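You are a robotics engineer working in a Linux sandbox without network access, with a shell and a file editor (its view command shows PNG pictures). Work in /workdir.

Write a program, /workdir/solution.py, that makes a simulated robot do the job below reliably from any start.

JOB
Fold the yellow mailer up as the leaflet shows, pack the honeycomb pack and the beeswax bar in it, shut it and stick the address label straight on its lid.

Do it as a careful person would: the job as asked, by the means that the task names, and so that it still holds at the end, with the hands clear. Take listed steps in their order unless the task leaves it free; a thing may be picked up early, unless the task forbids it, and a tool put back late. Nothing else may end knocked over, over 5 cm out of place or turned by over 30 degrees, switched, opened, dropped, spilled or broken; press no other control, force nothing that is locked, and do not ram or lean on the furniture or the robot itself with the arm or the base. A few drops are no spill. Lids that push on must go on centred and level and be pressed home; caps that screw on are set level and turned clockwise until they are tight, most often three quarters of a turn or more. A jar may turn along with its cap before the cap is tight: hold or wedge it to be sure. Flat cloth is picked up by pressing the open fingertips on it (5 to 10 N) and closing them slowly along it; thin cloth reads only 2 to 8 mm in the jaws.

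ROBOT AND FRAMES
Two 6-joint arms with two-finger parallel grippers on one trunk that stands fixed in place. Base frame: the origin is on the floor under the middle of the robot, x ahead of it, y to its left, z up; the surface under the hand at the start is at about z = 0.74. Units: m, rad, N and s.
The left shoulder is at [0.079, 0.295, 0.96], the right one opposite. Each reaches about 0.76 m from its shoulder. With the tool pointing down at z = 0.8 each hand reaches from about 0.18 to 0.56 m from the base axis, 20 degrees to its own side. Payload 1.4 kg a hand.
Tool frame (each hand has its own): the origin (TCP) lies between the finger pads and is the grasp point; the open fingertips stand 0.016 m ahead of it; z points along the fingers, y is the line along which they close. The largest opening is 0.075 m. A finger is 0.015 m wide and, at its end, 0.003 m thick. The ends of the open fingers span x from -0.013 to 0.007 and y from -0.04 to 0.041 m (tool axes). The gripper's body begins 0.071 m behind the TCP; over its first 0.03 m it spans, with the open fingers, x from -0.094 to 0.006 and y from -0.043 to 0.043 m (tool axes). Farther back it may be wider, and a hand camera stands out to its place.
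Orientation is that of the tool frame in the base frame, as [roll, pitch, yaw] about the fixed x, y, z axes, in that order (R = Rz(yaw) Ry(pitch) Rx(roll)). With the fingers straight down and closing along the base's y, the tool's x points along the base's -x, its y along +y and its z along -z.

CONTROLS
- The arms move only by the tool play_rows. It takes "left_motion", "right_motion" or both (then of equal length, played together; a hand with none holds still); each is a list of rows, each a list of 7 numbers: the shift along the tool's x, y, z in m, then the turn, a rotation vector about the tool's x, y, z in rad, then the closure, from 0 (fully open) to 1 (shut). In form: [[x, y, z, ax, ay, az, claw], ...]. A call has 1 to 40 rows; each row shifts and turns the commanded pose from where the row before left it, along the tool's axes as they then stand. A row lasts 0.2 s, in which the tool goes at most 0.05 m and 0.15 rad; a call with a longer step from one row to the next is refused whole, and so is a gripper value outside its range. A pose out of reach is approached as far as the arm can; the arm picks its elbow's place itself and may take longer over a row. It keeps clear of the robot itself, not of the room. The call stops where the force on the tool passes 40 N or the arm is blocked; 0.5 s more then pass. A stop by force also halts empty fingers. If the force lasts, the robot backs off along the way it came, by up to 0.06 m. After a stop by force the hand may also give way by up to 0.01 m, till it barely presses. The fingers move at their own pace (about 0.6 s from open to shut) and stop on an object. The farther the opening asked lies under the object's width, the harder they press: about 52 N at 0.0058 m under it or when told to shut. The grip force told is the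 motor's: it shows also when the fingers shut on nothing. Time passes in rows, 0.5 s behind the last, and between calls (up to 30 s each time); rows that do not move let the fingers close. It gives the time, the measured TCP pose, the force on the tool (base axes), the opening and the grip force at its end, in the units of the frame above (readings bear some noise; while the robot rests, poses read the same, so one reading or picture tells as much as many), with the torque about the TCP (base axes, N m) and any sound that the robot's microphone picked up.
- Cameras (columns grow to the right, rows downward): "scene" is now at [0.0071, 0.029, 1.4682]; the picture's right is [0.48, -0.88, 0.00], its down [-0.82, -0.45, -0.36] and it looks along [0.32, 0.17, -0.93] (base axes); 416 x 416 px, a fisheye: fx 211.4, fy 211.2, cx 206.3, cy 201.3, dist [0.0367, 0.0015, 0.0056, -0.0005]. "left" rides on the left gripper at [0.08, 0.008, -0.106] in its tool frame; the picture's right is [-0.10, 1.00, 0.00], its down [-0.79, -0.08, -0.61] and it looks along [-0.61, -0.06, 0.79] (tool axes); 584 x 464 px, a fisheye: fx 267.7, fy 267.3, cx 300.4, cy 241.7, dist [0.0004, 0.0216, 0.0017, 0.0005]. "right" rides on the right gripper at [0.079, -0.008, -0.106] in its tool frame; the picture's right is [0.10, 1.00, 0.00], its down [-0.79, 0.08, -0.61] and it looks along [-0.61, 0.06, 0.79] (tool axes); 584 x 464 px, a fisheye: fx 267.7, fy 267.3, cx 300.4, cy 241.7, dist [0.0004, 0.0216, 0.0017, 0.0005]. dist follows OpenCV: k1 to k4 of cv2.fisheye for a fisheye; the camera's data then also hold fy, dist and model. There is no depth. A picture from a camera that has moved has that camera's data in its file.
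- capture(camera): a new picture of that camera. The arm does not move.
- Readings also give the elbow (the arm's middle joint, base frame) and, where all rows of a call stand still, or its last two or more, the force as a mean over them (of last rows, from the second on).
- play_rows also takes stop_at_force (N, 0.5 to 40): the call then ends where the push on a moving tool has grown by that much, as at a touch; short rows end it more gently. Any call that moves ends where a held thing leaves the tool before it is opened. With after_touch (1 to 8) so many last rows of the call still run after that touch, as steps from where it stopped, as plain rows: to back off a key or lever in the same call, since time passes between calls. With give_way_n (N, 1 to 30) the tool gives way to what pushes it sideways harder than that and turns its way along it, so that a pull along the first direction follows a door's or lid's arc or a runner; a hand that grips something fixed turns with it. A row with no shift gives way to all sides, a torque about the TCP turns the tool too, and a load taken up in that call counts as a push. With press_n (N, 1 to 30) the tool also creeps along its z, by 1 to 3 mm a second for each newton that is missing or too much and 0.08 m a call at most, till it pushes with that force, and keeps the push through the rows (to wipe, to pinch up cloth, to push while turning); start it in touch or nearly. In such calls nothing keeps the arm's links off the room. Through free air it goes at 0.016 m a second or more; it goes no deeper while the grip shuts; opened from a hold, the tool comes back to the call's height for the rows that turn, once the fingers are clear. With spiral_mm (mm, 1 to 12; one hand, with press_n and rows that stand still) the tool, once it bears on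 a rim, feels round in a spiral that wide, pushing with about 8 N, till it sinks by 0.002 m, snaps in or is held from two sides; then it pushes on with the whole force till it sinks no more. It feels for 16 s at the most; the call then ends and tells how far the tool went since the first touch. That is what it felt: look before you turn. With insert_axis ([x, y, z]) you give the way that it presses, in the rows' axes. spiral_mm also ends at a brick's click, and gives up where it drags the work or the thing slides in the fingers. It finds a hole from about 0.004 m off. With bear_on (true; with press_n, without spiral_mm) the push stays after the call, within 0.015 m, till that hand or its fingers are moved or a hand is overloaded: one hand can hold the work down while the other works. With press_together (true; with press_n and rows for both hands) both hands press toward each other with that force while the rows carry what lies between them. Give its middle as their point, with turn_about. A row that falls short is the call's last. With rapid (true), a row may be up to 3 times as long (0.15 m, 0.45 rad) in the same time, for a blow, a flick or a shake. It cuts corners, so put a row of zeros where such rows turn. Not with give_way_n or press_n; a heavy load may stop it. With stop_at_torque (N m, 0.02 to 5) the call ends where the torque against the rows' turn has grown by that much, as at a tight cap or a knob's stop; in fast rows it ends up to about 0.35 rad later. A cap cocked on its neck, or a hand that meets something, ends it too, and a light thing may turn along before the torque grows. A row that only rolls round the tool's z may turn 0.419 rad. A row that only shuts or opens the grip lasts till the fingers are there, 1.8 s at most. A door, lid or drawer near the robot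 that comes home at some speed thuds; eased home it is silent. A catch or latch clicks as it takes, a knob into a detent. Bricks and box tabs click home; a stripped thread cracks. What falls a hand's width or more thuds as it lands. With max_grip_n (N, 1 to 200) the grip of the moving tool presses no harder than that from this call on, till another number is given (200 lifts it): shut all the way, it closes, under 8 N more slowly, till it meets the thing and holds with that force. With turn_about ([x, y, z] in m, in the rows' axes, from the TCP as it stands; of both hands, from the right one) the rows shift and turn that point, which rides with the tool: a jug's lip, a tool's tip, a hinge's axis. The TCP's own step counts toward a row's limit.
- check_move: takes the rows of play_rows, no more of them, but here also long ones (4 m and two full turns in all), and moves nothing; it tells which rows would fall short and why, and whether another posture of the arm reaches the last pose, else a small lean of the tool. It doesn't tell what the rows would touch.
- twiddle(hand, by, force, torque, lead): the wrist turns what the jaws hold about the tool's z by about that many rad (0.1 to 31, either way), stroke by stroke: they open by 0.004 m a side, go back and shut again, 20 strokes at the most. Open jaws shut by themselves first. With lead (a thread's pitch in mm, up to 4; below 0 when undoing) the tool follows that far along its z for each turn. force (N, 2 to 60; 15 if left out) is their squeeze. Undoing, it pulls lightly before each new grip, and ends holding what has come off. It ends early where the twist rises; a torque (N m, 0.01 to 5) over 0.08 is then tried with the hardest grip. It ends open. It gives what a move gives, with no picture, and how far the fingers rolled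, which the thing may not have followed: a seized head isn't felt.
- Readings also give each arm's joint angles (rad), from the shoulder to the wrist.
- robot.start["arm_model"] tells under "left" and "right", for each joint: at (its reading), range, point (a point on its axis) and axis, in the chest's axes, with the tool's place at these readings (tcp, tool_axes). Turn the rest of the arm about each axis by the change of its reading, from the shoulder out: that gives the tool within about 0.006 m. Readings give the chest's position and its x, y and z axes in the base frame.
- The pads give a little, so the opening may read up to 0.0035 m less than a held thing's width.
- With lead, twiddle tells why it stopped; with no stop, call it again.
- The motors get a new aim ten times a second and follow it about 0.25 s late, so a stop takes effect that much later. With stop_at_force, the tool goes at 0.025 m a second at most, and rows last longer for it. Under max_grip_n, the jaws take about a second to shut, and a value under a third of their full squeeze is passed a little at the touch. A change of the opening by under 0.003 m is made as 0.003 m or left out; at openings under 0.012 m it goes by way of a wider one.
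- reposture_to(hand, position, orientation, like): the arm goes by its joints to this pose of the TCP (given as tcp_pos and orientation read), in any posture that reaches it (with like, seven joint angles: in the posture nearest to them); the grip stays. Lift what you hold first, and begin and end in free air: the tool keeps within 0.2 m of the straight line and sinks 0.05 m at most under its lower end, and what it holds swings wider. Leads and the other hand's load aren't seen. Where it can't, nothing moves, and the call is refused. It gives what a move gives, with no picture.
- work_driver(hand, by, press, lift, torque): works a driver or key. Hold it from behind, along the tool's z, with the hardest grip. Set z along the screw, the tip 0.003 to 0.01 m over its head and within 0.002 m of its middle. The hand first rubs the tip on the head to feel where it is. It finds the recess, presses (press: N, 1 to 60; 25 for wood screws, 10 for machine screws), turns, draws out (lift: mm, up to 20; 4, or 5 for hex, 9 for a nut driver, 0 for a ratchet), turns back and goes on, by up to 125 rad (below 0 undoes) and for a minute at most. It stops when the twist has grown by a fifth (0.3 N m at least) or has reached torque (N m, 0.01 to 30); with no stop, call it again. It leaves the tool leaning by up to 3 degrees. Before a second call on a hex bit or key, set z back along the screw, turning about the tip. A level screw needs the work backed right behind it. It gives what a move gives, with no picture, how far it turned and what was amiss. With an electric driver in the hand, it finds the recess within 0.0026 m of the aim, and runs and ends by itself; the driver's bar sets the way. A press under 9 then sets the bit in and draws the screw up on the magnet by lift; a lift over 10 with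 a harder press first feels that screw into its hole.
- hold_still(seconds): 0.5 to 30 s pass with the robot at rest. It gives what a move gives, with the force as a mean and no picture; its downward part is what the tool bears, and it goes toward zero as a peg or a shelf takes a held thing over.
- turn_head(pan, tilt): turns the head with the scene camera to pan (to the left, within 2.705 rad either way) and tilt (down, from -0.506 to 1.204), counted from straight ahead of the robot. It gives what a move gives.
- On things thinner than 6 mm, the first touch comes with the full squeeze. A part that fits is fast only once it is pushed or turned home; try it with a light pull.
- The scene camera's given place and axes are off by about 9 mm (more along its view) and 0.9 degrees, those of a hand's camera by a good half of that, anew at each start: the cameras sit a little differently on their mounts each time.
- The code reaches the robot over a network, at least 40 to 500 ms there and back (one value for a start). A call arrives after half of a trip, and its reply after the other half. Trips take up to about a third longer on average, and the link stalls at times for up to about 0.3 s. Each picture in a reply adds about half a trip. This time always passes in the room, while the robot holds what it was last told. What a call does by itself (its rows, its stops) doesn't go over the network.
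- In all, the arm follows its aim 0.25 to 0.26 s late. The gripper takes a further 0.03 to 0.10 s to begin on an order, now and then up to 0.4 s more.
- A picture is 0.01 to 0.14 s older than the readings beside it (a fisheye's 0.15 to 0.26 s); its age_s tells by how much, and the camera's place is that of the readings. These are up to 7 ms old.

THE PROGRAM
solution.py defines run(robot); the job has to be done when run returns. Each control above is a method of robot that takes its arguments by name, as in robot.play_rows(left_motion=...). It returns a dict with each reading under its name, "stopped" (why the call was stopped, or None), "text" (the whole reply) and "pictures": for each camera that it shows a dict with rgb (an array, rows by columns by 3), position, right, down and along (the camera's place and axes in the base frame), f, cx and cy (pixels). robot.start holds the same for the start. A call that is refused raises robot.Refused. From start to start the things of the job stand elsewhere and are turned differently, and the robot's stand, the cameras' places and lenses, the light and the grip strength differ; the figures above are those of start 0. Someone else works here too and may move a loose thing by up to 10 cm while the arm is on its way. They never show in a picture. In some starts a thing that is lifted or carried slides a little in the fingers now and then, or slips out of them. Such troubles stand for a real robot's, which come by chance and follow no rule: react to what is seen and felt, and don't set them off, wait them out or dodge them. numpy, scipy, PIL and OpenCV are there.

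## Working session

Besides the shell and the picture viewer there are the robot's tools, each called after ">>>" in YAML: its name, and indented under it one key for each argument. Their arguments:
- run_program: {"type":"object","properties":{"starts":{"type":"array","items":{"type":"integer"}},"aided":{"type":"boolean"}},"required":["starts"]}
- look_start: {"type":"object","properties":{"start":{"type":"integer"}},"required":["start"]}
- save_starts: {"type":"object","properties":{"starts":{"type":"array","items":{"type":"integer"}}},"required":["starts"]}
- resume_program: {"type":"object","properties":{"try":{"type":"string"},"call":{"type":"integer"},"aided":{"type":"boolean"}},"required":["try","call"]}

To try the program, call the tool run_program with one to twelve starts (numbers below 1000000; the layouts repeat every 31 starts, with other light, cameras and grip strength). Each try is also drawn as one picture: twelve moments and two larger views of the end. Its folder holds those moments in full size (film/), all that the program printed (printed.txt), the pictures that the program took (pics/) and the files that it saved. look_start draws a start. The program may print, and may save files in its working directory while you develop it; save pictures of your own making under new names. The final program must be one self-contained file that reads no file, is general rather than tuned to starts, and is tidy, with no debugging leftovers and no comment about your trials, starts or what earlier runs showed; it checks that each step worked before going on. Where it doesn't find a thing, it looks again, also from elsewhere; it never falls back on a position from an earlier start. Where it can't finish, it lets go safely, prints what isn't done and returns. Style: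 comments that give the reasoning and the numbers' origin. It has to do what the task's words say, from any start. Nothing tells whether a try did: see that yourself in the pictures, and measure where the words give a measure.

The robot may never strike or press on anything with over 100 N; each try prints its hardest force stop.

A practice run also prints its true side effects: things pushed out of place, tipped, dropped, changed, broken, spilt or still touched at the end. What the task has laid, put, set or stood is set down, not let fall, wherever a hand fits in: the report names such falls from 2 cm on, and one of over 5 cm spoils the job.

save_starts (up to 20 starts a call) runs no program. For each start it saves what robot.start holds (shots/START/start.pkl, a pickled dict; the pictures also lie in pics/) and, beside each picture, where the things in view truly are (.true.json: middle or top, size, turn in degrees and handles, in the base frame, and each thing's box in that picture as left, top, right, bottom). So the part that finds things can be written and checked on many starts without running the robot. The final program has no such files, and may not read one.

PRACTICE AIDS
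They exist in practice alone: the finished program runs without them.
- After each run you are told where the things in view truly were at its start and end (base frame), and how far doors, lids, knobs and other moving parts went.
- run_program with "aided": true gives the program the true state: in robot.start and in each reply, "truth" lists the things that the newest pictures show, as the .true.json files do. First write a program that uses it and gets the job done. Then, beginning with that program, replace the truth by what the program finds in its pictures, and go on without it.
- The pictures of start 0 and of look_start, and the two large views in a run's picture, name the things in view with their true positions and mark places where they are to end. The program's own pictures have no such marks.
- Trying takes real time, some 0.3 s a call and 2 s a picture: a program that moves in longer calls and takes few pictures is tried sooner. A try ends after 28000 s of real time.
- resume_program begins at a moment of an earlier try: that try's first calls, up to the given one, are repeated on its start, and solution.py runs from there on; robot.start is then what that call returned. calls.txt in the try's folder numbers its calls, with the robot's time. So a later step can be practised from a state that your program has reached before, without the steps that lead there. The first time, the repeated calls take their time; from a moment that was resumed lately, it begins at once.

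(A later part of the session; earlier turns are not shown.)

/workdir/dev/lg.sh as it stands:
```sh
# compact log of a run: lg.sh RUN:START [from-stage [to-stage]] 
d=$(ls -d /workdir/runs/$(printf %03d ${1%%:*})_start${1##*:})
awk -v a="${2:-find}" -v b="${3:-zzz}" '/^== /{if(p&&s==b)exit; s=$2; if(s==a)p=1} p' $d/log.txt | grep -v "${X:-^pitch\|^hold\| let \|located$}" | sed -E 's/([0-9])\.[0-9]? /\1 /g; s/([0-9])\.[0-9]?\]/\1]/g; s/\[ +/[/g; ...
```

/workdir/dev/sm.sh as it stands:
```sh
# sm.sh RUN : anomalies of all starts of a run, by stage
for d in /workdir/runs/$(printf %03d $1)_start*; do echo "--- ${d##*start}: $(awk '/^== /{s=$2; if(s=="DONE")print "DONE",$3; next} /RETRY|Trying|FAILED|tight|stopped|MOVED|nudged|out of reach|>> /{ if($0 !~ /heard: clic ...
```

>>> run_program:
  starts: [124,132,149,127,130,141,144,128,143,151,147,137]
  aided: true

```text
start 124: the program ran to its end; ended at 1315 s after 519 calls; force stops 0; side effects: none; picture: runs/068_start124/film.png
truly, at the start (base frame, m): yellow mailer middle [0.403, 0.11, 0.741], turned 177.0 degrees; honeycomb pack middle [0.457, 0.314, 0.753], turned 162.0 degrees; yellow mailer inside top [0.403, 0.106, 0.743], turned 177.0 degrees; beeswax bar middle [0.412, 0.455, 0.75], turned 39.0 degrees; address label middle [0.436, -0.332, 0.815], turned -115.0 degrees; yellow mailer right lid wing middle [0.287, -0.06, 0.741], turned to 0.0 degrees (shut 90.0, open 0.0); yellow mailer right back ear middle [0.278, 0.029, 0.741], turned to 0.0 degrees (shut 90.0, open 0.0); yellow mailer lid middle [0.395, -0.064, 0.741], turned to -0.0 degrees (shut 90.0, open 0.0); yellow mailer back wall middle [0.399, 0.022, 0.741], turned to -0.0 degrees (shut 90.0, open 0.0); yellow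 mailer right outer wall middle [0.276, 0.116, 0.741], turned to -0.0 degrees (shut 90.0, open 0.0); yellow mailer right wall top middle [0.244, 0.118, 0.741], turned to -0.0 degrees (shut 90.0, open 0.0); yellow mailer right inner wall middle [0.212, 0.119, 0.741], turned to -0.0 degrees (shut 90.0, open 0.0); yellow mailer right front ear middle [0.286, 0.202, 0.741], turned to -0.0 degrees (shut 90.0, open 0.0); yellow mailer tuck flap middle [0.391, -0.147, 0.741], turned to -0.0 degrees (shut 90.0, open 0.0); yellow mailer front wall middle [0.407, 0.198, 0.741], turned to 0.0 degrees (shut 90.0, open 0.0); yellow mailer left lid wing middle [0.503, -0.071, 0.741], turned to 0.0 degrees (shut 90.0, open 0.0)
truly, at the end (base frame, m): yellow mailer middle [0.384, 0.072, 0.741], turned -48.0 degrees; address label middle [0.398, 0.055, 0.799], turned -50.0 degrees; label feeder middle [0.475, -0.351, 0.777], turned -115.0 degrees; yellow mailer left wall top middle [0.321, 0.143, 0.799], turned to 92.8 degrees (shut 90.0, open 0.0); yellow mailer left outer wall middle [0.319, 0.146, 0.771], turned to 89.5 degrees (shut 90.0, open 0.0); suction nozzle middle [0.4, 0.866, 0.765], turned -90.0 degrees
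truly, parts that move: yellow mailer right lid wing turns from 90 (shut) to 0 (open) degrees: 0 at the start, 0 to 165.9 on the way, 96.8 at the end; yellow mailer right back ear turns from 90 (shut) to 0 (open) degrees: 0 at the start, 0 to 153.1 on the way, 89.5 at the end; yellow mailer lid turns from 90 (shut) to 0 (open) degrees: -0 at the start, -0.8 to 91.3 on the way, 91.2 at the end; yellow mailer back wall turns from 90 (shut) to 0 (open) degrees: -0 at the start, -0.1 to 91.3 on the way, 91.1 at the end; yellow mailer right outer wall turns from 90 (shut) to 0 (open) degrees: -0 at the start, -0 to 90.5 on the way, 89.5 at the end; yellow mailer right wall top turns from 90 (shut) to 0 (open) degrees: -0 at the start, -0 to 99.3 on the way, 92.8 at the end; yellow mailer right inner wall turns from 90 (shut) to 0 (open) degrees: -0 at the start, -0 to 110 on the way, 86.5 at the end; yellow mailer right front ear turns from 90 (shut) to 0 (open) degrees: -0 at the start, -22.9 to 156.1 on the way, 89.7 at the end

start 132: the program ran to its end; ended at 1424 s after 596 calls; force stops 0; side effects: none; picture: runs/068_start132/film.png
truly, at the start (base frame, m): yellow mailer middle [0.393, 0.112, 0.741], turned 117.0 degrees; honeycomb pack middle [0.553, 0.401, 0.753], turned 6.0 degrees; yellow mailer inside top [0.39, 0.111, 0.743], turned 117.0 degrees; beeswax bar middle [0.4, 0.381, 0.75], turned -61.0 degrees; address label middle [0.326, -0.194, 0.815], turned -73.0 degrees; yellow mailer left lid wing middle [0.285, -0.063, 0.741], turned to 0.0 degrees (shut 90.0, open 0.0); yellow mailer lid middle [0.238, 0.034, 0.741], turned to -0.0 degrees (shut 90.0, open 0.0); yellow mailer left back ear middle [0.37, -0.035, 0.741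], turned to 0.0 degrees (shut 90.0, open 0.0); yellow mailer tuck flap middle [0.164, -0.003, 0.741], turned to -0.0 degrees (shut 90.0, open 0.0); yellow mailer back wall middle [0.315, 0.073, 0.741], turned to -0.0 degrees (shut 90.0, open 0.0); label feeder middle [0.367, -0.182, 0.777], turned -73.0 degrees; yellow mailer right lid wing middle [0.188, 0.13, 0.741], turned to 0.0 degrees (shut 90.0, open 0.0); yellow mailer right inner wall middle [0.307, 0.284, 0.741], turned to 0.0 degrees (shut 90.0, open 0.0); yellow mailer right wall top middle [0.322, 0.255, 0.741], turned to 0.0 degrees (shut 90.0, open 0.0); yellow mailer left outer wall middle [0.451, -0.002, 0.741], turned to -0.0 degrees (shut 90.0, open 0.0); yellow mailer right outer wall middle [0.336, 0.226, 0.741], turned to -0.0 degrees (shut 90.0, open 0.0)
truly, at the end (base frame, m): yellow mailer middle [0.381, 0.069, 0.741], turned -48.0 degrees; address label middle [0.395, 0.051, 0.799], turned -49.0 degrees; label feeder middle [0.367, -0.182, 0.777], turned -73.0 degrees; yellow mailer left wall top middle [0.318, 0.14, 0.799], turned to 91.2 degrees (shut 90.0, open 0.0)
truly, parts that move: yellow mailer left lid wing turns from 90 (shut) to 0 (open) degrees: 0 at the start, 0 to 164 on the way, 95.5 at the end; yellow mailer lid turns from 90 (shut) to 0 (open) degrees: -0 at the start, -1 to 91.2 on the way, 91.2 at the end; yellow mailer left back ear turns from 90 (shut) to 0 (open) degrees: 0 at the start, 0 to 149.6 on the way, 89.5 at the end; yellow mailer tuck flap turns from 90 (shut) to 0 (open) degrees: -0 at the start, -0.4 to 120.7 on the way, 88.6 at the end; yellow mailer back wall turns from 90 (shut) to 0 (open) degrees: -0 at the start, -0.1 to 91.3 on the way,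 91.1 at the end; yellow mailer right lid wing turns from 90 (shut) to 0 (open) degrees: 0 at the start, 0 to 164.7 on the way, 95.8 at the end; yellow mailer right inner wall turns from 90 (shut) to 0 (open) degrees: 0 at the start, -1 to 106.6 on the way, 85.9 at the end; yellow mailer right wall top turns from 90 (shut) to 0 (open) degrees: 0 at the start, -0.1 to 98.4 on the way, 93.4 at the end

start 149: the program ran to its end; ended at 1222 s after 562 calls; force stops 0; side effects: none; picture: runs/068_start149/film.png
truly, at the start (base frame, m): yellow mailer middle [0.448, 0.128, 0.741], turned 95.0 degrees; honeycomb pack middle [0.441, 0.42, 0.753], turned -107.0 degrees; yellow mailer inside top [0.444, 0.128, 0.743], turned 95.0 degrees; beeswax bar middle [0.585, 0.376, 0.75], turned 16.0 degrees; address label middle [0.482, -0.247, 0.815], turned -115.0 degrees; yellow mailer left lid wing middle [0.282, 0.006, 0.741], turned to 0.0 degrees (shut 90.0, open 0.0); yellow mailer left back ear middle [0.371, 0.0, 0.741], turned to 0.0 degrees (shut 90.0, open 0.0); yellow mailer lid middle [0.274, 0.114, 0.741], turned to -0.0 degrees (shut 90.0, open 0.0); yellow mailer tuck flap middle [0.192, 0.107, 0.741], turned to -0.0 degrees (shut 90.0, open 0.0); yellow mailer back wall middle [0.36, 0.121, 0.741], turned to -0.0 degrees (shut 90.0, open 0.0); yellow mailer left outer wall middle [0.458, 0.001, 0.741], turned to -0.0 degrees (shut 90.0, open 0.0); yellow mailer left wall top middle [0.461, -0.031, 0.741], turned to 0.0 degrees (shut 90.0, open 0.0); yellow mailer left inner wall middle [0.464, -0.063, 0.741], turned to 0.0 degrees (shut 90.0, open 0.0); yellow mailer right lid wing middle [0.264, 0.222, 0.741], turned to 0.0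 degrees (shut 90.0, open 0.0); yellow mailer left front ear middle [0.544, 0.015, 0.741], turned to -0.0 degrees (shut 90.0, open 0.0); yellow mailer right back ear middle [0.352, 0.242, 0.741], turned to 0.0 degrees (shut 90.0, open 0.0)
truly, at the end (base frame, m): yellow mailer middle [0.377, 0.078, 0.741], turned -48.0 degrees; address label middle [0.389, 0.066, 0.799], turned -46.0 degrees; yellow mailer left wall top middle [0.314, 0.148, 0.799], turned to 91.6 degrees (shut 90.0, open 0.0); label feeder middle [0.521, -0.266, 0.777], turned -115.0 degrees; yellow mailer left outer wall middle [0.311, 0.151, 0.771], turned to 89.5 degrees (shut 90.0, open 0.0)
truly, parts that move: yellow mailer left lid wing turns from 90 (shut) to 0 (open) degrees: 0 at the start, 0 to 165.1 on the way, 95.6 at the end; yellow mailer left back ear turns from 90 (shut) to 0 (open) degrees: 0 at the start, 0 to 152.5 on the way, 89.5 at the end; yellow mailer lid turns from 90 (shut) to 0 (open) degrees: -0 at the start, -0.1 to 91.2 on the way, 91.2 at the end; yellow mailer tuck flap turns from 90 (shut) to 0 (open) degrees: -0 at the start, -0.8 to 121 on the way, 88.3 at the end; yellow mailer back wall turns from 90 (shut) to 0 (open) degrees: -0 at the start, -0.4 to 91.3 on the way, 91.1 at the end; yellow mailer left outer wall turns from 90 (shut) to 0 (open) degrees: -0 at the start, -0 to 90.4 on the way, 89.5 at the end; yellow mailer left wall top turns from 90 (shut) to 0 (open) degrees: 0 at the start, 0 to 98.7 on the way, 91.6 at the end; yellow mailer left inner wall turns from 90 (shut) to 0 (open) degrees: 0 at the start, 0 to 108.9 on the way, 87.7 at the end

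start 127: the program ran to its end; ended at 1263 s after 549 calls; force stops 0; side effects: none; picture: runs/068_start127/film.png
truly, at the start (base frame, m): yellow mailer middle [0.495, 0.037, 0.741], turned -47.0 degrees; honeycomb pack middle [0.453, 0.489, 0.753], turned 28.0 degrees; yellow mailer inside top [0.498, 0.04, 0.743], turned -47.0 degrees; beeswax bar middle [0.498, 0.331, 0.75], turned -99.0 degrees; address label middle [0.438, -0.233, 0.815], turned -81.0 degrees; yellow mailer left inner wall middle [0.365, 0.178, 0.741], turned to 0.0 degrees (shut 90.0, open 0.0); yellow mailer left wall top middle [0.387, 0.155, 0.741], turned to 0.0 degrees (shut 90.0, open 0.0); yellow mailer left outer wall middle [0.409, 0.131, 0.741], turned to -0.0 degrees (shut 90.0, open 0.0); yellow mailer left back ear middle [0.477, 0.185, 0.741], turned to 0.0 degrees (shut 90.0, open 0.0); yellow mailer left front ear middle [0.35, 0.067, 0.741], turned to -0.0 degrees (shut 90.0, open 0.0); yellow mailer front wall middle [0.431, -0.022, 0.741], turned to 0.0 degrees (shut 90.0, open 0.0); yellow mailer left lid wing middle [0.551, 0.236, 0.741], turned to 0.0 degrees (shut 90.0, open 0.0); yellow mailer back wall middle [0.56, 0.097, 0.741], turned to -0.0 degrees (shut 90.0, open 0.0); label feeder middle [0.48, -0.226, 0.777], turned -81.0 degrees; yellow mailer right front ear middle [0.514, -0.11, 0.741], turned to -0.0 degrees (shut 90.0, open 0.0); yellow mailer lid middle [0.624, 0.156, 0.741], turned to -0.0 degrees (shut 90.0, open 0.0)
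truly, at the end (base frame, m): yellow mailer middle [0.41, 0.064, 0.741], turned -47.0 degrees; address label middle [0.424, 0.048, 0.799], turned -47.0 degrees; yellow mailer left wall top middle [0.345, 0.134, 0.8], turned to 89.9 degrees (shut 90.0, open 0.0)
truly, parts that move: yellow mailer left inner wall turns from 90 (shut) to 0 (open) degrees: 0 at the start, 0 to 107.8 on the way, 89.3 at the end; yellow mailer left wall top turns from 90 (shut) to 0 (open) degrees: 0 at the start, -0.2 to 99.1 on the way, 89.9 at the end; yellow mailer left outer wall turns from 90 (shut) to 0 (open) degrees: -0 at the start, -0 to 90.4 on the way, 89.5 at the end; yellow mailer left back ear turns from 90 (shut) to 0 (open) degrees: 0 at the start, 0 to 150.8 on the way, 89.5 at the end; yellow mailer left front ear turns from 90 (shut) to 0 (open) degrees: -0 at the start, -23.5 to 155.2 on the way, 89.6 at the end; yellow mailer front wall turns from 90 (shut) to 0 (open) degrees: 0 at the start, 0 to 144.8 on the way, 89.3 at the end; yellow mailer left lid wing turns from 90 (shut) to 0 (open) degrees: 0 at the start, 0 to 166.1 on the way, 96.4 at the end; yellow mailer back wall turns from 90 (shut) to 0 (open) degrees: -0 at the start, -1.7 to 91.3 on the way, 91.1 at the end

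start 130: the program ran to its end; ended at 1444 s after 578 calls; force stops 0; side effects: none; picture: runs/068_start130/film.png
truly, at the start (base frame, m): yellow mailer middle [0.455, 0.0, 0.741], turned 50.0 degrees; honeycomb pack middle [0.476, 0.297, 0.753], turned 178.0 degrees; yellow mailer inside top [0.452, 0.003, 0.743], turned 50.0 degrees; beeswax bar middle [0.348, 0.326, 0.75], turned -1.0 degrees; address label middle [0.408, -0.382, 0.815], turned -119.0 degrees; yellow mailer left wall top middle [0.352, -0.122, 0.741], turned to 0.0 degrees (shut 90.0, open 0.0); yellow mailer left inner wall middle [0.331, -0.146, 0.741], turned to 0.0 degrees (shut 90.0, open 0.0); yellow mailer left outer wall middle [0.373, -0.097, 0.741], turned to -0.0 degrees (shut 90.0, open 0.0); yellow mailer left back ear middle [0.311, -0.036, 0.741], turned to 0.0 degrees (shut 90.0, open 0.0); yellow mailer left front ear middle [0.443, -0.148, 0.741], turned to -0.0 degrees (shut 90.0, open 0.0); yellow mailer left lid wing middle [0.251, 0.031, 0.741], turned to 0.0 degrees (shut 90.0, open 0.0); yellow mailer back wall middle [0.388, 0.057, 0.741], turned to -0.0 degrees (shut 90.0, open 0.0); yellow mailer tuck flap middle [0.259, 0.167, 0.741], turned to -0.0 degrees (shut 90.0, open 0.0); yellow mailer lid middle [0.322, 0.113, 0.741], turned to -0.0 degrees (shut 90.0, open 0.0); yellow mailer right lid wing middle [0.391, 0.197, 0.741], turned to 0.0 degrees (shut 90.0, open 0.0); yellow mailer front wall middle [0.522, -0.056, 0.741], turned to 0.0 degrees (shut 90.0, open 0.0)
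truly, at the end (base frame, m): yellow mailer middle [0.401, 0.059, 0.741], turned -49.0 degrees; address label middle [0.415, 0.043, 0.799], turned -50.0 degrees; label feeder middle [0.445, -0.403, 0.777], turned -119.0 degrees; suction nozzle middle [0.45, 0.816, 0.765], turned -90.0 degrees; yellow mailer left wall top middle [0.338, 0.131, 0.8], turned to 90.1 degrees (shut 90.0, open 0.0); yellow mailer left outer wall middle [0.336, 0.133, 0.771], turned to 89.5 degrees (shut 90.0, open 0.0)
truly, parts that move: yellow mailer left wall top turns from 90 (shut) to 0 (open) degrees: 0 at the start, -0.2 to 99.1 on the way, 90.1 at the end; yellow mailer left inner wall turns from 90 (shut) to 0 (open) degrees: 0 at the start, 0 to 110 on the way, 89.2 at the end; yellow mailer left outer wall turns from 90 (shut) to 0 (open) degrees: -0 at the start, -0 to 90.4 on the way, 89.5 at the end; yellow mailer left back ear turns from 90 (shut) to 0 (open) degrees: 0 at the start, 0 to 153.1 on the way, 89.5 at the end; yellow mailer left front ear turns from 90 (shut) to 0 (open) degrees: -0 at the start, -26.5 to 155.8 on the way, 89.6 at the end; yellow mailer left lid wing turns from 90 (shut) to 0 (open) degrees: 0 at the start, 0 to 167.5 on the way, 96.9 at the end; yellow mailer back wall turns from 90 (shut) to 0 (open) degrees: -0 at the start, -0.3 to 91.3 on the way, 91.1 at the end; yellow mailer tuck flap turns from 90 (shut) to 0 (open) degrees: -0 at the start, -0.3 to 123 on the way, 88.3 at the end

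start 141: the program ran to its end; ended at 1412 s after 581 calls; force stops 0; side effects: none; picture: runs/068_start141/film.png
truly, at the start (base frame, m): yellow mailer middle [0.388, -0.061, 0.741], turned -41.0 degrees; honeycomb pack middle [0.314, 0.279, 0.753], turned -92.0 degrees; yellow mailer inside top [0.391, -0.058, 0.743], turned -41.0 degrees; beeswax bar middle [0.346, 0.413, 0.75], turned 11.0 degrees; address label middle [0.496, -0.328, 0.815], turned -62.0 degrees; yellow mailer front wall middle [0.331, -0.127, 0.741], turned to 0.0 degrees (shut 90.0, open 0.0); yellow mailer left back ear middle [0.355, 0.084, 0.741], turned to 0.0 degrees (shut 90.0, open 0.0); yellow mailer left inner wall middle [0.244, 0.065, 0.741], turned to 0.0 degrees (shut 90.0, open 0.0); yellow mailer left wall top middle [0.268, 0.044, 0.741], turned to 0.0 degrees (shut 90.0, open 0.0); yellow mailer left lid wing middle [0.423, 0.142, 0.741], turned to 0.0 degrees (shut 90.0, open 0.0); yellow mailer left outer wall middle [0.293, 0.023, 0.741], turned to -0.0 degrees (shut 90.0, open 0.0); yellow mailer left front ear middle [0.24, -0.047, 0.741], turned to -0.0 degrees (shut 90.0, open 0.0); yellow mailer right front ear middle [0.422, -0.206, 0.741], turned to -0.0 degrees (shut 90.0, open 0.0); yellow mailer right outer wall middle [0.484, -0.145, 0.741], turned to -0.0 degrees (shut 90.0, open 0.0); yellow mailer back wall middle [0.447, 0.005, 0.741], turned to -0.0 degrees (shut 90.0, open 0.0); yellow mailer right wall top middle [0.509, -0.167, 0.741], turned to 0.0 degrees (shut 90.0, open 0.0)
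truly, at the end (base frame, m): yellow mailer middle [0.39, 0.071, 0.741], turned -46.0 degrees; address label middle [0.405, 0.056, 0.799], turned -45.0 degrees; label feeder middle [0.534, -0.308, 0.777], turned -62.0 degrees; yellow mailer left wall top middle [0.325, 0.14, 0.799], turned to 92.9 degrees (shut 90.0, open 0.0); yellow mailer left outer wall middle [0.322, 0.142, 0.771], turned to 89.5 degrees (shut 90.0, open 0.0)
truly, parts that move: yellow mailer front wall turns from 90 (shut) to 0 (open) degrees: 0 at the start, 0 to 145.9 on the way, 89.3 at the end; yellow mailer left back ear turns from 90 (shut) to 0 (open) degrees: 0 at the start, 0 to 150.6 on the way, 89.5 at the end; yellow mailer left inner wall turns from 90 (shut) to 0 (open) degrees: 0 at the start, 0 to 106.6 on the way, 86.3 at the end; yellow mailer left wall top turns from 90 (shut) to 0 (open) degrees: 0 at the start, -0.2 to 99.1 on the way, 92.9 at the end; yellow mailer left lid wing turns from 90 (shut) to 0 (open) degrees: 0 at the start, 0 to 167.8 on the way, 96.3 at the end; yellow mailer left outer wall turns from 90 (shut) to 0 (open) degrees: -0 at the start, -0.1 to 90.4 on the way, 89.5 at the end; yellow mailer left front ear turns from 90 (shut) to 0 (open) degrees: -0 at the start, -26.6 to 155.8 on the way, 89.7 at the end; yellow mailer right front ear turns from 90 (shut) to 0 (open) degrees: -0 at the start, -26.6 to 156 on the way, 89.9 at the end

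start 144: the program ran to its end; ended at 1322 s after 617 calls; force stops 0; side effects: none; picture: runs/068_start144/film.png
truly, at the start (base frame, m): yellow mailer middle [0.507, 0.085, 0.741], turned 99.0 degrees; honeycomb pack middle [0.49, 0.371, 0.753], turned -87.0 degrees; yellow mailer inside top [0.503, 0.085, 0.743], turned 99.0 degrees; beeswax bar middle [0.36, 0.342, 0.75], turned -29.0 degrees; address label middle [0.471, -0.224, 0.815], turned -101.0 degrees; yellow mailer left lid wing middle [0.35, -0.048, 0.741], turned to 0.0 degrees (shut 90.0, open 0.0); yellow mailer tuck flap middle [0.253, 0.046, 0.741], turned to -0.0 degrees (shut 90.0, open 0.0); yellow mailer lid middle [0.334, 0.059, 0.741], turned to -0.0 degrees (shut 90.0, open 0.0); yellow mailer right lid wing middle [0.317, 0.166, 0.741], turned to 0.0 degrees (shut 90.0, open 0.0); yellow mailer left back ear middle [0.439, -0.048, 0.741], turned to 0.0 degrees (shut 90.0, open 0.0); yellow mailer right back ear middle [0.403, 0.192, 0.741], turned to 0.0 degrees (shut 90.0, open 0.0); yellow mailer back wall middle [0.42, 0.072, 0.741], turned to -0.0 degrees (shut 90.0, open 0.0); yellow mailer right inner wall middle [0.478, 0.275, 0.741], turned to 0.0 degrees (shut 90.0, open 0.0); yellow mailer right wall top middle [0.483, 0.243, 0.741], turned to 0.0 degrees (shut 90.0, open 0.0); yellow mailer right outer wall middle [0.488, 0.211, 0.741], turned to -0.0 degrees (shut 90.0, open 0.0); yellow mailer left outer wall middle [0.526, -0.041, 0.741], turned to -0.0 degrees (shut 90.0, open 0.0)
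truly, at the end (base frame, m): yellow mailer middle [0.397, 0.065, 0.741], turned -50.0 degrees; address label middle [0.41, 0.05, 0.799], turned -50.0 degrees; yellow mailer left wall top middle [0.336, 0.138, 0.8], turned to 88.9 degrees (shut 90.0, open 0.0)
truly, parts that move: yellow mailer left lid wing turns from 90 (shut) to 0 (open) degrees: 0 at the start, 0 to 163.5 on the way, 94.6 at the end; yellow mailer tuck flap turns from 90 (shut) to 0 (open) degrees: -0 at the start, -0.3 to 117.9 on the way, 88.3 at the end; yellow mailer lid turns from 90 (shut) to 0 (open) degrees: -0 at the start, -2.6 to 91.3 on the way, 91.2 at the end; yellow mailer right lid wing turns from 90 (shut) to 0 (open) degrees: 0 at the start, 0 to 165.3 on the way, 95.8 at the end; yellow mailer left back ear turns from 90 (shut) to 0 (open) degrees: 0 at the start, 0 to 147.4 on the way, 89.5 at the end; yellow mailer right back ear turns from 90 (shut) to 0 (open) degrees: 0 at the start, 0 to 153.3 on the way, 89.5 at the end; yellow mailer back wall turns from 90 (shut) to 0 (open) degrees: -0 at the start, -0.1 to 91.3 on the way, 91.1 at the end; yellow mailer right inner wall turns from 90 (shut) to 0 (open) degrees: 0 at the start, -1.1 to 106.4 on the way, 88.7 at the end

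start 128: the program ran to its end; ended at 1109 s after 503 calls; force stops 0; side effects: none; picture: runs/068_start128/film.png
truly, at the start (base frame, m): yellow mailer middle [0.395, -0.03, 0.741], turned -84.0 degrees; honeycomb pack middle [0.286, 0.279, 0.753], turned -176.0 degrees; yellow mailer inside top [0.399, -0.03, 0.743], turned -84.0 degrees; beeswax bar middle [0.433, 0.297, 0.75], turned 156.0 degrees; address label middle [0.427, -0.411, 0.815], turned -71.0 degrees; yellow mailer right front ear middle [0.321, -0.159, 0.741], turned to -0.0 degrees (shut 90.0, open 0.0); yellow mailer right outer wall middle [0.408, -0.157, 0.741], turned to -0.0 degrees (shut 90.0, open 0.0); yellow mailer right wall top middle [0.411, -0.189, 0.741], turned to 0.0 degrees (shut 90.0, open 0.0); yellow mailer right inner wall middle [0.415, -0.221, 0.741], turned to 0.0 degrees (shut 90.0, open 0.0); yellow mailer right back ear middle [0.494, -0.142, 0.741], turned to 0.0 degrees (shut 90.0, open 0.0); yellow mailer front wall middle [0.308, -0.039, 0.741], turned to 0.0 degrees (shut 90.0, open 0.0); yellow mailer left front ear middle [0.297, 0.081, 0.741], turned to -0.0 degrees (shut 90.0, open 0.0); yellow mailer left inner wall middle [0.376, 0.16, 0.741], turned to 0.0 degrees (shut 90.0, open 0.0); yellow mailer left wall top middle [0.379, 0.129, 0.741], turned to 0.0 degrees (shut 90.0, open 0.0); yellow mailer left outer wall middle [0.382, 0.097, 0.741], turned to -0.0 degrees (shut 90.0, open 0.0); yellow mailer back wall middle [0.483, -0.021, 0.741], turned to -0.0 degrees (shut 90.0, open 0.0)
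truly, at the end (base frame, m): yellow mailer middle [0.389, 0.072, 0.741], turned -88.0 degrees; honeycomb pack middle [0.346, 0.388, 0.753], turned -163.0 degrees; yellow mailer inside top [0.393, 0.072, 0.743], turned -88.0 degrees; beeswax bar middle [0.433, 0.297, 0.75], turned 156.0 degrees; address label middle [0.427, -0.411, 0.815], turned -71.0 degrees; label feeder middle [0.467, -0.397, 0.777], turned -71.0 degrees; suction nozzle middle [0.4, 0.766, 0.765], turned -90.0 degrees; yellow mailer left lid wing middle [0.445, 0.183, 0.858], turned to 0.2 degrees (shut 90.0, open 0.0); yellow mailer left wall top middle [0.385, 0.167, 0.799], turned to 90.8 degrees (shut 90.0, open 0.0)
truly, parts that move: yellow mailer right front ear turns from 90 (shut) to 0 (open) degrees: -0 at the start, -27.9 to 155.5 on the way, 89.5 at the end; yellow mailer right outer wall turns from 90 (shut) to 0 (open) degrees: -0 at the start, -0 to 90.5 on the way, 89.5 at the end; yellow mailer right wall top turns from 90 (shut) to 0 (open) degrees: 0 at the start, -0.7 to 96.9 on the way, 90.6 at the end; yellow mailer right inner wall turns from 90 (shut) to 0 (open) degrees: 0 at the start, -0.8 to 105.9 on the way, 88.7 at the end; yellow mailer right back ear turns from 90 (shut) to 0 (open) degrees: 0 at the start, 0 to 156.4 on the way, 89.5 at the end; yellow mailer front wall turns from 90 (shut) to 0 (open) degrees: 0 at the start, 0 to 146.8 on the way, 89.4 at the end; yellow mailer left front ear turns from 90 (shut) to 0 (open) degrees: -0 at the start, -27.9 to 155.8 on the way, 89.5 at the end; yellow mailer left inner wall turns from 90 (shut) to 0 (open) degrees: 0 at the start, 0 to 108 on the way, 88.5 at the end

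start 143: the program ran to its end; ended at 1366 s after 545 calls; force stops 0; side effects: none; picture: runs/068_start143/film.png
truly, at the start (base frame, m): yellow mailer middle [0.447, -0.003, 0.741], turned -122.0 degrees; honeycomb pack middle [0.397, 0.328, 0.753], turned -115.0 degrees; yellow mailer inside top [0.45, -0.005, 0.743], turned -122.0 degrees; beeswax bar middle [0.617, 0.235, 0.75], turned 161.0 degrees; address label middle [0.382, -0.352, 0.815], turned -81.0 degrees; yellow mailer right front ear middle [0.309, -0.06, 0.741], turned to -0.0 degrees (shut 90.0, open 0.0); yellow mailer right outer wall middle [0.379, -0.111, 0.741], turned to -0.0 degrees (shut 90.0, open 0.0); yellow mailer right wall top middle [0.362, -0.138, 0.741], turned to 0.0 degrees (shut 90.0, open 0.0); yellow mailer right inner wall middle [0.346, -0.166, 0.741], turned to 0.0 degrees (shut 90.0, open 0.0); yellow mailer front wall middle [0.372, 0.044, 0.741], turned to 0.0 degrees (shut 90.0, open 0.0); yellow mailer right back ear middle [0.457, -0.151, 0.741], turned to 0.0 degrees (shut 90.0, open 0.0); yellow mailer left front ear middle [0.437, 0.146, 0.741], turned to -0.0 degrees (shut 90.0, open 0.0); yellow mailer back wall middle [0.522, -0.049, 0.741], turned to -0.0 degrees (shut 90.0, open 0.0); yellow mailer right lid wing middle [0.539, -0.187, 0.741], turned to 0.0 degrees (shut 90.0, open 0.0); yellow mailer left outer wall middle [0.514, 0.106, 0.741], turned to -0.0 degrees (shut 90.0, open 0.0); label feeder middle [0.424, -0.345, 0.777], turned -81.0 degrees
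truly, at the end (base frame, m): yellow mailer middle [0.39, 0.064, 0.741], turned -50.0 degrees; address label middle [0.407, 0.045, 0.799], turned -50.0 degrees; label feeder middle [0.424, -0.345, 0.777], turned -81.0 degrees; yellow mailer left wall top middle [0.328, 0.136, 0.8], turned to 89.5 degrees (shut 90.0, open 0.0); yellow mailer left outer wall middle [0.326, 0.139, 0.771], turned to 89.5 degrees (shut 90.0, open 0.0)
truly, parts that move: yellow mailer right front ear turns from 90 (shut) to 0 (open) degrees: -0 at the start, -21.4 to 154.9 on the way, 89.6 at the end; yellow mailer right outer wall turns from 90 (shut) to 0 (open) degrees: -0 at the start, -0 to 90.4 on the way, 89.5 at the end; yellow mailer right wall top turns from 90 (shut) to 0 (open) degrees: 0 at the start, 0 to 99.4 on the way, 90.2 at the end; yellow mailer right inner wall turns from 90 (shut) to 0 (open) degrees: 0 at the start, 0 to 112.7 on the way, 89 at the end; yellow mailer front wall turns from 90 (shut) to 0 (open) degrees: 0 at the start, 0 to 144 on the way, 89.3 at the end; yellow mailer right back ear turns from 90 (shut) to 0 (open) degrees: 0 at the start, 0 to 153.1 on the way, 89.5 at the end; yellow mailer left front ear turns from 90 (shut) to 0 (open) degrees: -0 at the start, -21.4 to 154.9 on the way, 89.6 at the end; yellow mailer back wall turns from 90 (shut) to 0 (open) degrees: -0 at the start, -0.4 to 91.3 on the way, 91.1 at the end

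start 151: the program ran to its end; ended at 1353 s after 562 calls; force stops 0; side effects: none; picture: runs/068_start151/film.png
truly, at the start (base frame, m): yellow mailer middle [0.382, 0.02, 0.741], turned 35.0 degrees; honeycomb pack middle [0.395, 0.488, 0.753], turned 27.0 degrees; yellow mailer inside top [0.38, 0.023, 0.743], turned 35.0 degrees; beeswax bar middle [0.509, 0.477, 0.75], turned 52.0 degrees; address label middle [0.313, -0.221, 0.815], turned -92.0 degrees; yellow mailer left outer wall middle [0.278, -0.053, 0.741], turned to -0.0 degrees (shut 90.0, open 0.0); yellow mailer left back ear middle [0.233, 0.021, 0.741], turned to 0.0 degrees (shut 90.0, open 0.0); yellow mailer left wall top middle [0.252, -0.072, 0.741], turned to 0.0 degrees (shut 90.0, open 0.0); yellow mailer left inner wall middle [0.226, -0.091, 0.741], turned to 0.0 degrees (shut 90.0, open 0.0); yellow mailer back wall middle [0.331, 0.092, 0.741], turned to -0.0 degrees (shut 90.0, open 0.0); yellow mailer left front ear middle [0.334, -0.121, 0.741], turned to -0.0 degrees (shut 90.0, open 0.0); yellow mailer left lid wing middle [0.193, 0.101, 0.741], turned to 0.0 degrees (shut 90.0, open 0.0); yellow mailer front wall middle [0.433, -0.051, 0.741], turned to 0.0 degrees (shut 90.0, open 0.0); yellow mailer lid middle [0.282, 0.163, 0.741], turned to -0.0 degrees (shut 90.0, open 0.0); label feeder middle [0.356, -0.222, 0.777], turned -92.0 degrees; yellow mailer right back ear middle [0.431, 0.161, 0.741], turned to 0.0 degrees (shut 90.0, open 0.0)
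truly, at the end (base frame, m): yellow mailer middle [0.39, 0.057, 0.741], turned -50.0 degrees; address label middle [0.405, 0.041, 0.799], turned -50.0 degrees; label feeder middle [0.356, -0.222, 0.777], turned -92.0 degrees; yellow mailer left wall top middle [0.329, 0.13, 0.799], turned to 91.3 degrees (shut 90.0, open 0.0); yellow mailer left outer wall middle [0.327, 0.132, 0.771], turned to 89.5 degrees (shut 90.0, open 0.0)
truly, parts that move: yellow mailer left outer wall turns from 90 (shut) to 0 (open) degrees: -0 at the start, -0 to 90.4 on the way, 89.5 at the end; yellow mailer left back ear turns from 90 (shut) to 0 (open) degrees: 0 at the start, -0.1 to 153.1 on the way, 89.5 at the end; yellow mailer left wall top turns from 90 (shut) to 0 (open) degrees: 0 at the start, 0 to 98.4 on the way, 91.3 at the end; yellow mailer left inner wall turns from 90 (shut) to 0 (open) degrees: 0 at the start, 0 to 109 on the way, 87.9 at the end; yellow mailer back wall turns from 90 (shut) to 0 (open) degrees: -0 at the start, -0.1 to 91.3 on the way, 91.1 at the end; yellow mailer left front ear turns from 90 (shut) to 0 (open) degrees: -0 at the start, -22.9 to 155.5 on the way, 89.6 at the end; yellow mailer left lid wing turns from 90 (shut) to 0 (open) degrees: 0 at the start, 0 to 166 on the way, 96.7 at the end; yellow mailer front wall turns from 90 (shut) to 0 (open) degrees: 0 at the start, 0 to 144.5 on the way, 89.3 at the end

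start 147: the program ran to its end; ended at 1193 s after 519 calls; force stops 0; side effects: none; picture: runs/068_start147/film.png
truly, at the start (base frame, m): yellow mailer middle [0.359, -0.012, 0.741], turned -89.0 degrees; honeycomb pack middle [0.346, 0.441, 0.753], turned -119.0 degrees; yellow mailer inside top [0.363, -0.011, 0.743], turned -89.0 degrees; beeswax bar middle [0.333, 0.31, 0.75], turned 158.0 degrees; address label middle [0.385, -0.329, 0.815], turned -125.0 degrees; yellow mailer front wall middle [0.271, -0.012, 0.741], turned to 0.0 degrees (shut 90.0, open 0.0); yellow mailer right front ear middle [0.274, -0.133, 0.741], turned to -0.0 degrees (shut 90.0, open 0.0); yellow mailer right outer wall middle [0.36, -0.139, 0.741], turned to -0.0 degrees (shut 90.0, open 0.0); yellow mailer right wall top middle [0.361, -0.171, 0.741], turned to 0.0 degrees (shut 90.0, open 0.0); yellow mailer left front ear middle [0.271, 0.109, 0.741], turned to -0.0 degrees (shut 90.0, open 0.0); yellow mailer back wall middle [0.447, -0.011, 0.741], turned to -0.0 degrees (shut 90.0, open 0.0); yellow mailer right inner wall middle [0.361, -0.203, 0.741], turned to 0.0 degrees (shut 90.0, open 0.0); yellow mailer left outer wall middle [0.358, 0.116, 0.741], turned to -0.0 degrees (shut 90.0, open 0.0); yellow mailer left inner wall middle [0.357, 0.18, 0.741], turned to 0.0 degrees (shut 90.0, open 0.0); yellow mailer right back ear middle [0.447, -0.132, 0.741], turned to 0.0 degrees (shut 90.0, open 0.0); yellow mailer left wall top middle [0.358, 0.148, 0.741], turned to 0.0 degrees (shut 90.0, open 0.0)
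truly, at the end (base frame, m): yellow mailer middle [0.391, 0.072, 0.741], turned -48.0 degrees; address label middle [0.408, 0.056, 0.799], turned -48.0 degrees; label feeder middle [0.421, -0.353, 0.777], turned -125.0 degrees; yellow mailer left wall top middle [0.328, 0.143, 0.8], turned to 90.2 degrees (shut 90.0, open 0.0); suction nozzle middle [0.4, 0.866, 0.765], turned -90.0 degrees; yellow mailer left outer wall middle [0.325, 0.146, 0.771], turned to 89.5 degrees (shut 90.0, open 0.0)
truly, parts that move: yellow mailer front wall turns from 90 (shut) to 0 (open) degrees: 0 at the start, 0 to 143.8 on the way, 89.4 at the end; yellow mailer right front ear turns from 90 (shut) to 0 (open) degrees: -0 at the start, -20.7 to 155.9 on the way, 89.6 at the end; yellow mailer right outer wall turns from 90 (shut) to 0 (open) degrees: -0 at the start, -0 to 90.4 on the way, 89.5 at the end; yellow mailer right wall top turns from 90 (shut) to 0 (open) degrees: 0 at the start, 0 to 99.1 on the way, 94 at the end; yellow mailer left front ear turns from 90 (shut) to 0 (open) degrees: -0 at the start, -20.7 to 155.3 on the way, 89.6 at the end; yellow mailer back wall turns from 90 (shut) to 0 (open) degrees: -0 at the start, -0 to 91.3 on the way, 90.9 at the end; yellow mailer right inner wall turns from 90 (shut) to 0 (open) degrees: 0 at the start, 0 to 110.9 on the way, 85.2 at the end; yellow mailer left outer wall turns from 90 (shut) to 0 (open) degrees: -0 at the start, -0 to 90.4 on the way, 89.5 at the end

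start 137: the program ran to its end; ended at 1267 s after 551 calls; force stops 0; side effects: none; picture: runs/068_start137/film.png
truly, at the start (base frame, m): yellow mailer middle [0.365, 0.019, 0.741], turned -85.0 degrees; honeycomb pack middle [0.504, 0.275, 0.753], turned 177.0 degrees; yellow mailer inside top [0.369, 0.02, 0.743], turned -85.0 degrees; beeswax bar middle [0.482, 0.368, 0.75], turned 90.0 degrees; address label middle [0.419, -0.298, 0.815], turned -80.0 degrees; yellow mailer left inner wall middle [0.347, 0.21, 0.741], turned to 0.0 degrees (shut 90.0, open 0.0); yellow mailer left wall top middle [0.35, 0.179, 0.741], turned to 0.0 degrees (shut 90.0, open 0.0); yellow mailer right front ear middle [0.289, -0.109, 0.741], turned to -0.0 degrees (shut 90.0, open 0.0); yellow mailer front wall middle [0.277, 0.012, 0.741], turned to 0.0 degrees (shut 90.0, open 0.0); yellow mailer left outer wall middle [0.353, 0.146, 0.741], turned to -0.0 degrees (shut 90.0, open 0.0); yellow mailer left front ear middle [0.268, 0.132, 0.741], turned to -0.0 degrees (shut 90.0, open 0.0); yellow mailer right outer wall middle [0.376, -0.108, 0.741], turned to -0.0 degrees (shut 90.0, open 0.0); yellow mailer right wall top middle [0.379, -0.14, 0.741], turned to 0.0 degrees (shut 90.0, open 0.0); yellow mailer left back ear middle [0.44, 0.148, 0.741], turned to 0.0 degrees (shut 90.0, open 0.0); yellow mailer right inner wall middle [0.382, -0.171, 0.741], turned to 0.0 degrees (shut 90.0, open 0.0); yellow mailer right back ear middle [0.462, -0.093, 0.741], turned to 0.0 degrees (shut 90.0, open 0.0)
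truly, at the end (base frame, m): yellow mailer middle [0.398, 0.061, 0.741], turned -50.0 degrees; address label middle [0.414, 0.043, 0.799], turned -50.0 degrees; label feeder middle [0.462, -0.291, 0.777], turned -80.0 degrees; yellow mailer left wall top middle [0.337, 0.134, 0.799], turned to 90.8 degrees (shut 90.0, open 0.0); yellow mailer left outer wall middle [0.335, 0.137, 0.771], turned to 89.5 degrees (shut 90.0, open 0.0)
truly, parts that move: yellow mailer left inner wall turns from 90 (shut) to 0 (open) degrees: 0 at the start, 0 to 108.9 on the way, 88.4 at the end; yellow mailer left wall top turns from 90 (shut) to 0 (open) degrees: 0 at the start, -0.1 to 98.7 on the way, 90.8 at the end; yellow mailer right front ear turns from 90 (shut) to 0 (open) degrees: -0 at the start, -26.4 to 155.6 on the way, 89.6 at the end; yellow mailer front wall turns from 90 (shut) to 0 (open) degrees: 0 at the start, 0 to 145.8 on the way, 89.3 at the end; yellow mailer left outer wall turns from 90 (shut) to 0 (open) degrees: -0 at the start, -0 to 90.4 on the way, 89.5 at the end; yellow mailer left front ear turns from 90 (shut) to 0 (open) degrees: -0 at the start, -26.4 to 155.4 on the way, 89.6 at the end; yellow mailer right outer wall turns from 90 (shut) to 0 (open) degrees: -0 at the start, -0 to 90.4 on the way, 89.5 at the end; yellow mailer right wall top turns from 90 (shut) to 0 (open) degrees: 0 at the start, -0.4 to 99.3 on the way, 90.2 at the end
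```

```bash
cd /workdir/dev; ./sm.sh 68 | sed -E 's/[a-z]+:tight left [0-9.]+;//g; s/[a-z]+:Trying a spoilt lock;/S/g' | cut -c1-700; W=200 ./lg.sh 68:128 seat | cut -c1-200 | head -70
```

```text
--- 124: label:out of reach right [ 220. -520. 1015.] 0.0026 [-51.3 11.3 81.3 87.4 90.5 -13.4];DONE 1314.1;
--- 127: DONE 1263.0;
--- 128: Spack:FAILED Unfinished('the pack could not be moved');
--- 130: DONE 1443.1;
--- 132: SDONE 1423.7;
--- 137: front:tight travel left 0.17 0.2;pack:tight travel left 0.55 0.9;DONE 1266.9;
--- 141: SDONE 1411.1;
--- 143: lr: MOVED pack [0.3932, 0.3306, 0.753] -114.3 -> [0.4637, 0.3714, 0.753] -120.3 0;SDONE 1364.9;
--- 144: SDONE 1321.5;
--- 147: Slabel:tight right 0.34;DONE 1192.4;
--- 149: DONE 1222.0;
--- 151: DONE 1352.8;
== seat 814 350 1241
270 pinched l:[-96 -19 36] lag[-2 0 2] F[-1 -2 0] w8 g51 M(-1,-2,-0)
271 carried l:[-89 -15 37] lag[5 4 3] F[3 2 3] w8 g50 M(7,2,0) tilt2
 look (392,64,-90) err(2.7,1.7,0.4) found0.91 moved(6,2,-0) Lt90/81 Li90/98 Rt90/80 Ri90/99
277 touch l:[-95 -4 59] lag[-3 -0 6] F[-0 -4 13] w0 g40 M(-4,-1,0) tilt1 Lt=87 Li=93
278 press l:[-94 -7 57] lag[-2 -3 -0] F[-0 -0 18] w0 g40 M(-3,-2,-0) Lt=91 Li=89
282 touch r:[93 -6 61] lag[1 -2 4] F[-0 -1 8] M(-3,-2,0)
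283 press r:[93 -8 57] lag[1 -4 -2] F[-0 -2 21] M(-3,-1,-0) Rt=91 Ri=89
 look (392,64,-90) err(3.4,2.2,0.4) found0.91 moved(-3,-2,-0)
285 done M(-3,-2,-0)
== pack 873 373 1313
tight left 0.3
tight left 0.31
grip (0, -1)
 spot left pack (295,274,2) score0.92 found0.70 err(-1.8,-0.7,-0.2)
288 taken l:[-213 -99 9] lag[0 -1 2] F[0 -0 0] w56 g26 M(-3,-2,-0)
289 carrying l:[-214 -97 23] lag[-0 0 1] F[0 -0 -2] w56 g26 M(-3,-2,-0)
290 carrying l:[-318 -29 23] lag[-1 0 1] F[0 -3 0] w56 g26 M(-3,-2,-0)
292 down l:[-318 -29 10] lag[-1 0 3] F[0 -1 4] w56 g26 M(-3,-2,-0)
 look (392,64,-90) err(3.0,2.3,0.4) found0.91 moved(-3,-2,-0)
 spot scene pack (396,101,-90) score0.23 found-1.00 err(31.2,-279.1,75.4)
 spot scene pack (366,377,15) score0.88 found1.00 err(0.4,-2.7,0.5)
tight left 0.3
tight left 0.42
grip (0, -1)
 spot left pack (368,381,15) score0.93 found0.72 err(2.4,1.4,0.0)
298 taken l:[-321 -24 10] lag[-0 0 3] F[0 -0 2] w56 g26 M(-3,-2,-0)
299 carrying l:[-321 -24 21] lag[-0 0 -0] F[0 -0 -3] w56 g26 M(-3,-2,-0)
300 carrying l:[-317 -27 22] lag[-0 0 0] F[-1 2 -3] w56 g26 M(-3,-2,-0)
302 down l:[-317 -26 10] lag[-0 1 3] F[-1 0 3] w56 g26 M(-3,-2,-0)
 look (392,64,-90) err(3.4,2.3,0.4) found0.92 moved(-3,-2,-0)
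 spot scene pack (396,100,-90) score0.23 found-1.00 err(34.3,-277.6,75.4)
 spot scene pack (363,375,16) score0.87 found1.00 err(0.8,-2.8,0.8)
tight left 0.3
tight left 0.31
grip (0, -1)
 spot left pack (365,379,15) score0.94 found0.70 err(2.6,0.8,-0.2)
308 taken l:[-318 -27 9] lag[-0 -0 2] F[0 -0 0] w56 g24 M(-3,-2,-0)
309 carrying l:[-318 -27 21] lag[-0 -0 -1] F[0 0 -2] w56 g25 M(-3,-2,-0)
310 carrying l:[-317 -30 22] lag[0 -0 0] F[0 0 -2] w56 g25 M(-3,-2,-0)
312 down l:[-317 -28 9] lag[-0 0 2] F[0 0 1] w56 g25 M(-3,-2,-0)
 look (392,64,-90) err(3.3,2.3,0.4) found0.92 moved(-3,-2,-0)
 spot scene pack (396,103,-90) score0.23 found-1.00 err(36.3,-274.1,75.4)
 spot scene pack (361,375,15) score0.88 found1.00 err(1.4,-2.1,-0.0)
tight left 0.3
tight left 0.31
grip (0, -1)
 spot left pack (363,379,15) score0.92 found0.71 err(3.0,2.0,-0.1)
318 taken l:[-320 -30 8] lag[-1 -1 1] F[0 -1 0] w56 g25 M(-3,-2,-0)
319 carrying l:[-319 -28 22] lag[-0 0 0] F[0 1 -2] w56 g26 M(-3,-2,-0)
320 carrying l:[-317 -29 22] lag[-0 0 0] F[-0 2 -1] w56 g26 M(-3,-2,-0)
322 down l:[-319 -29 9] lag[-1 0 2] F[-0 0 0] w56 g25 M(-3,-2,-0)
 look (392,64,-90) err(2.9,2.3,0.4) found0.92 moved(-3,-2,-0)
 spot scene pack (396,103,-90) score0.23 found-1.00 err(35.3,-275.8,75.4)
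 spot scene pack (362,376,15) score0.87 found1.00 err(0.4,-3.0,-0.2)
tight left 0.3
tight left 0.31
grip (0, -1)
 spot left pack (364,380,15) score0.92 found0.71 err(2.7,1.2,-0.1)
328 taken l:[-320 -28 8] lag[-0 0 1] F[0 -0 2] w56 g25 M(-3,-2,-0)
329 carrying l:[-320 -29 20] lag[-0 -0 -1] F[0 1 -2] w56 g25 M(-3,-2,-0)
330 carrying l:[-318 -29 20] lag[-1 0 -1] F[-1 1 -1] w56 g25 M(-3,-2,-0)
332 down l:[-317 -29 8] lag[-0 0 1] F[-0 0 -0] w56 g25 M(-3,-2,-0)
 look (392,64,-90) err(3.2,2.3,0.4) found0.92 moved(-3,-2,-0)
 spot scene pack (396,101,-90) score0.23 found-1.00 err(36.3,-277.5,76.4)
 spot scene pack (360,376,15) score0.87 found1.00 err(0.2,-2.1,1.4)
tight left 0.3
tight left 0.31
grip (0, -1)
 spot left pack (362,380,15) score0.93 found0.70 err(2.3,1.8,1.0)
```

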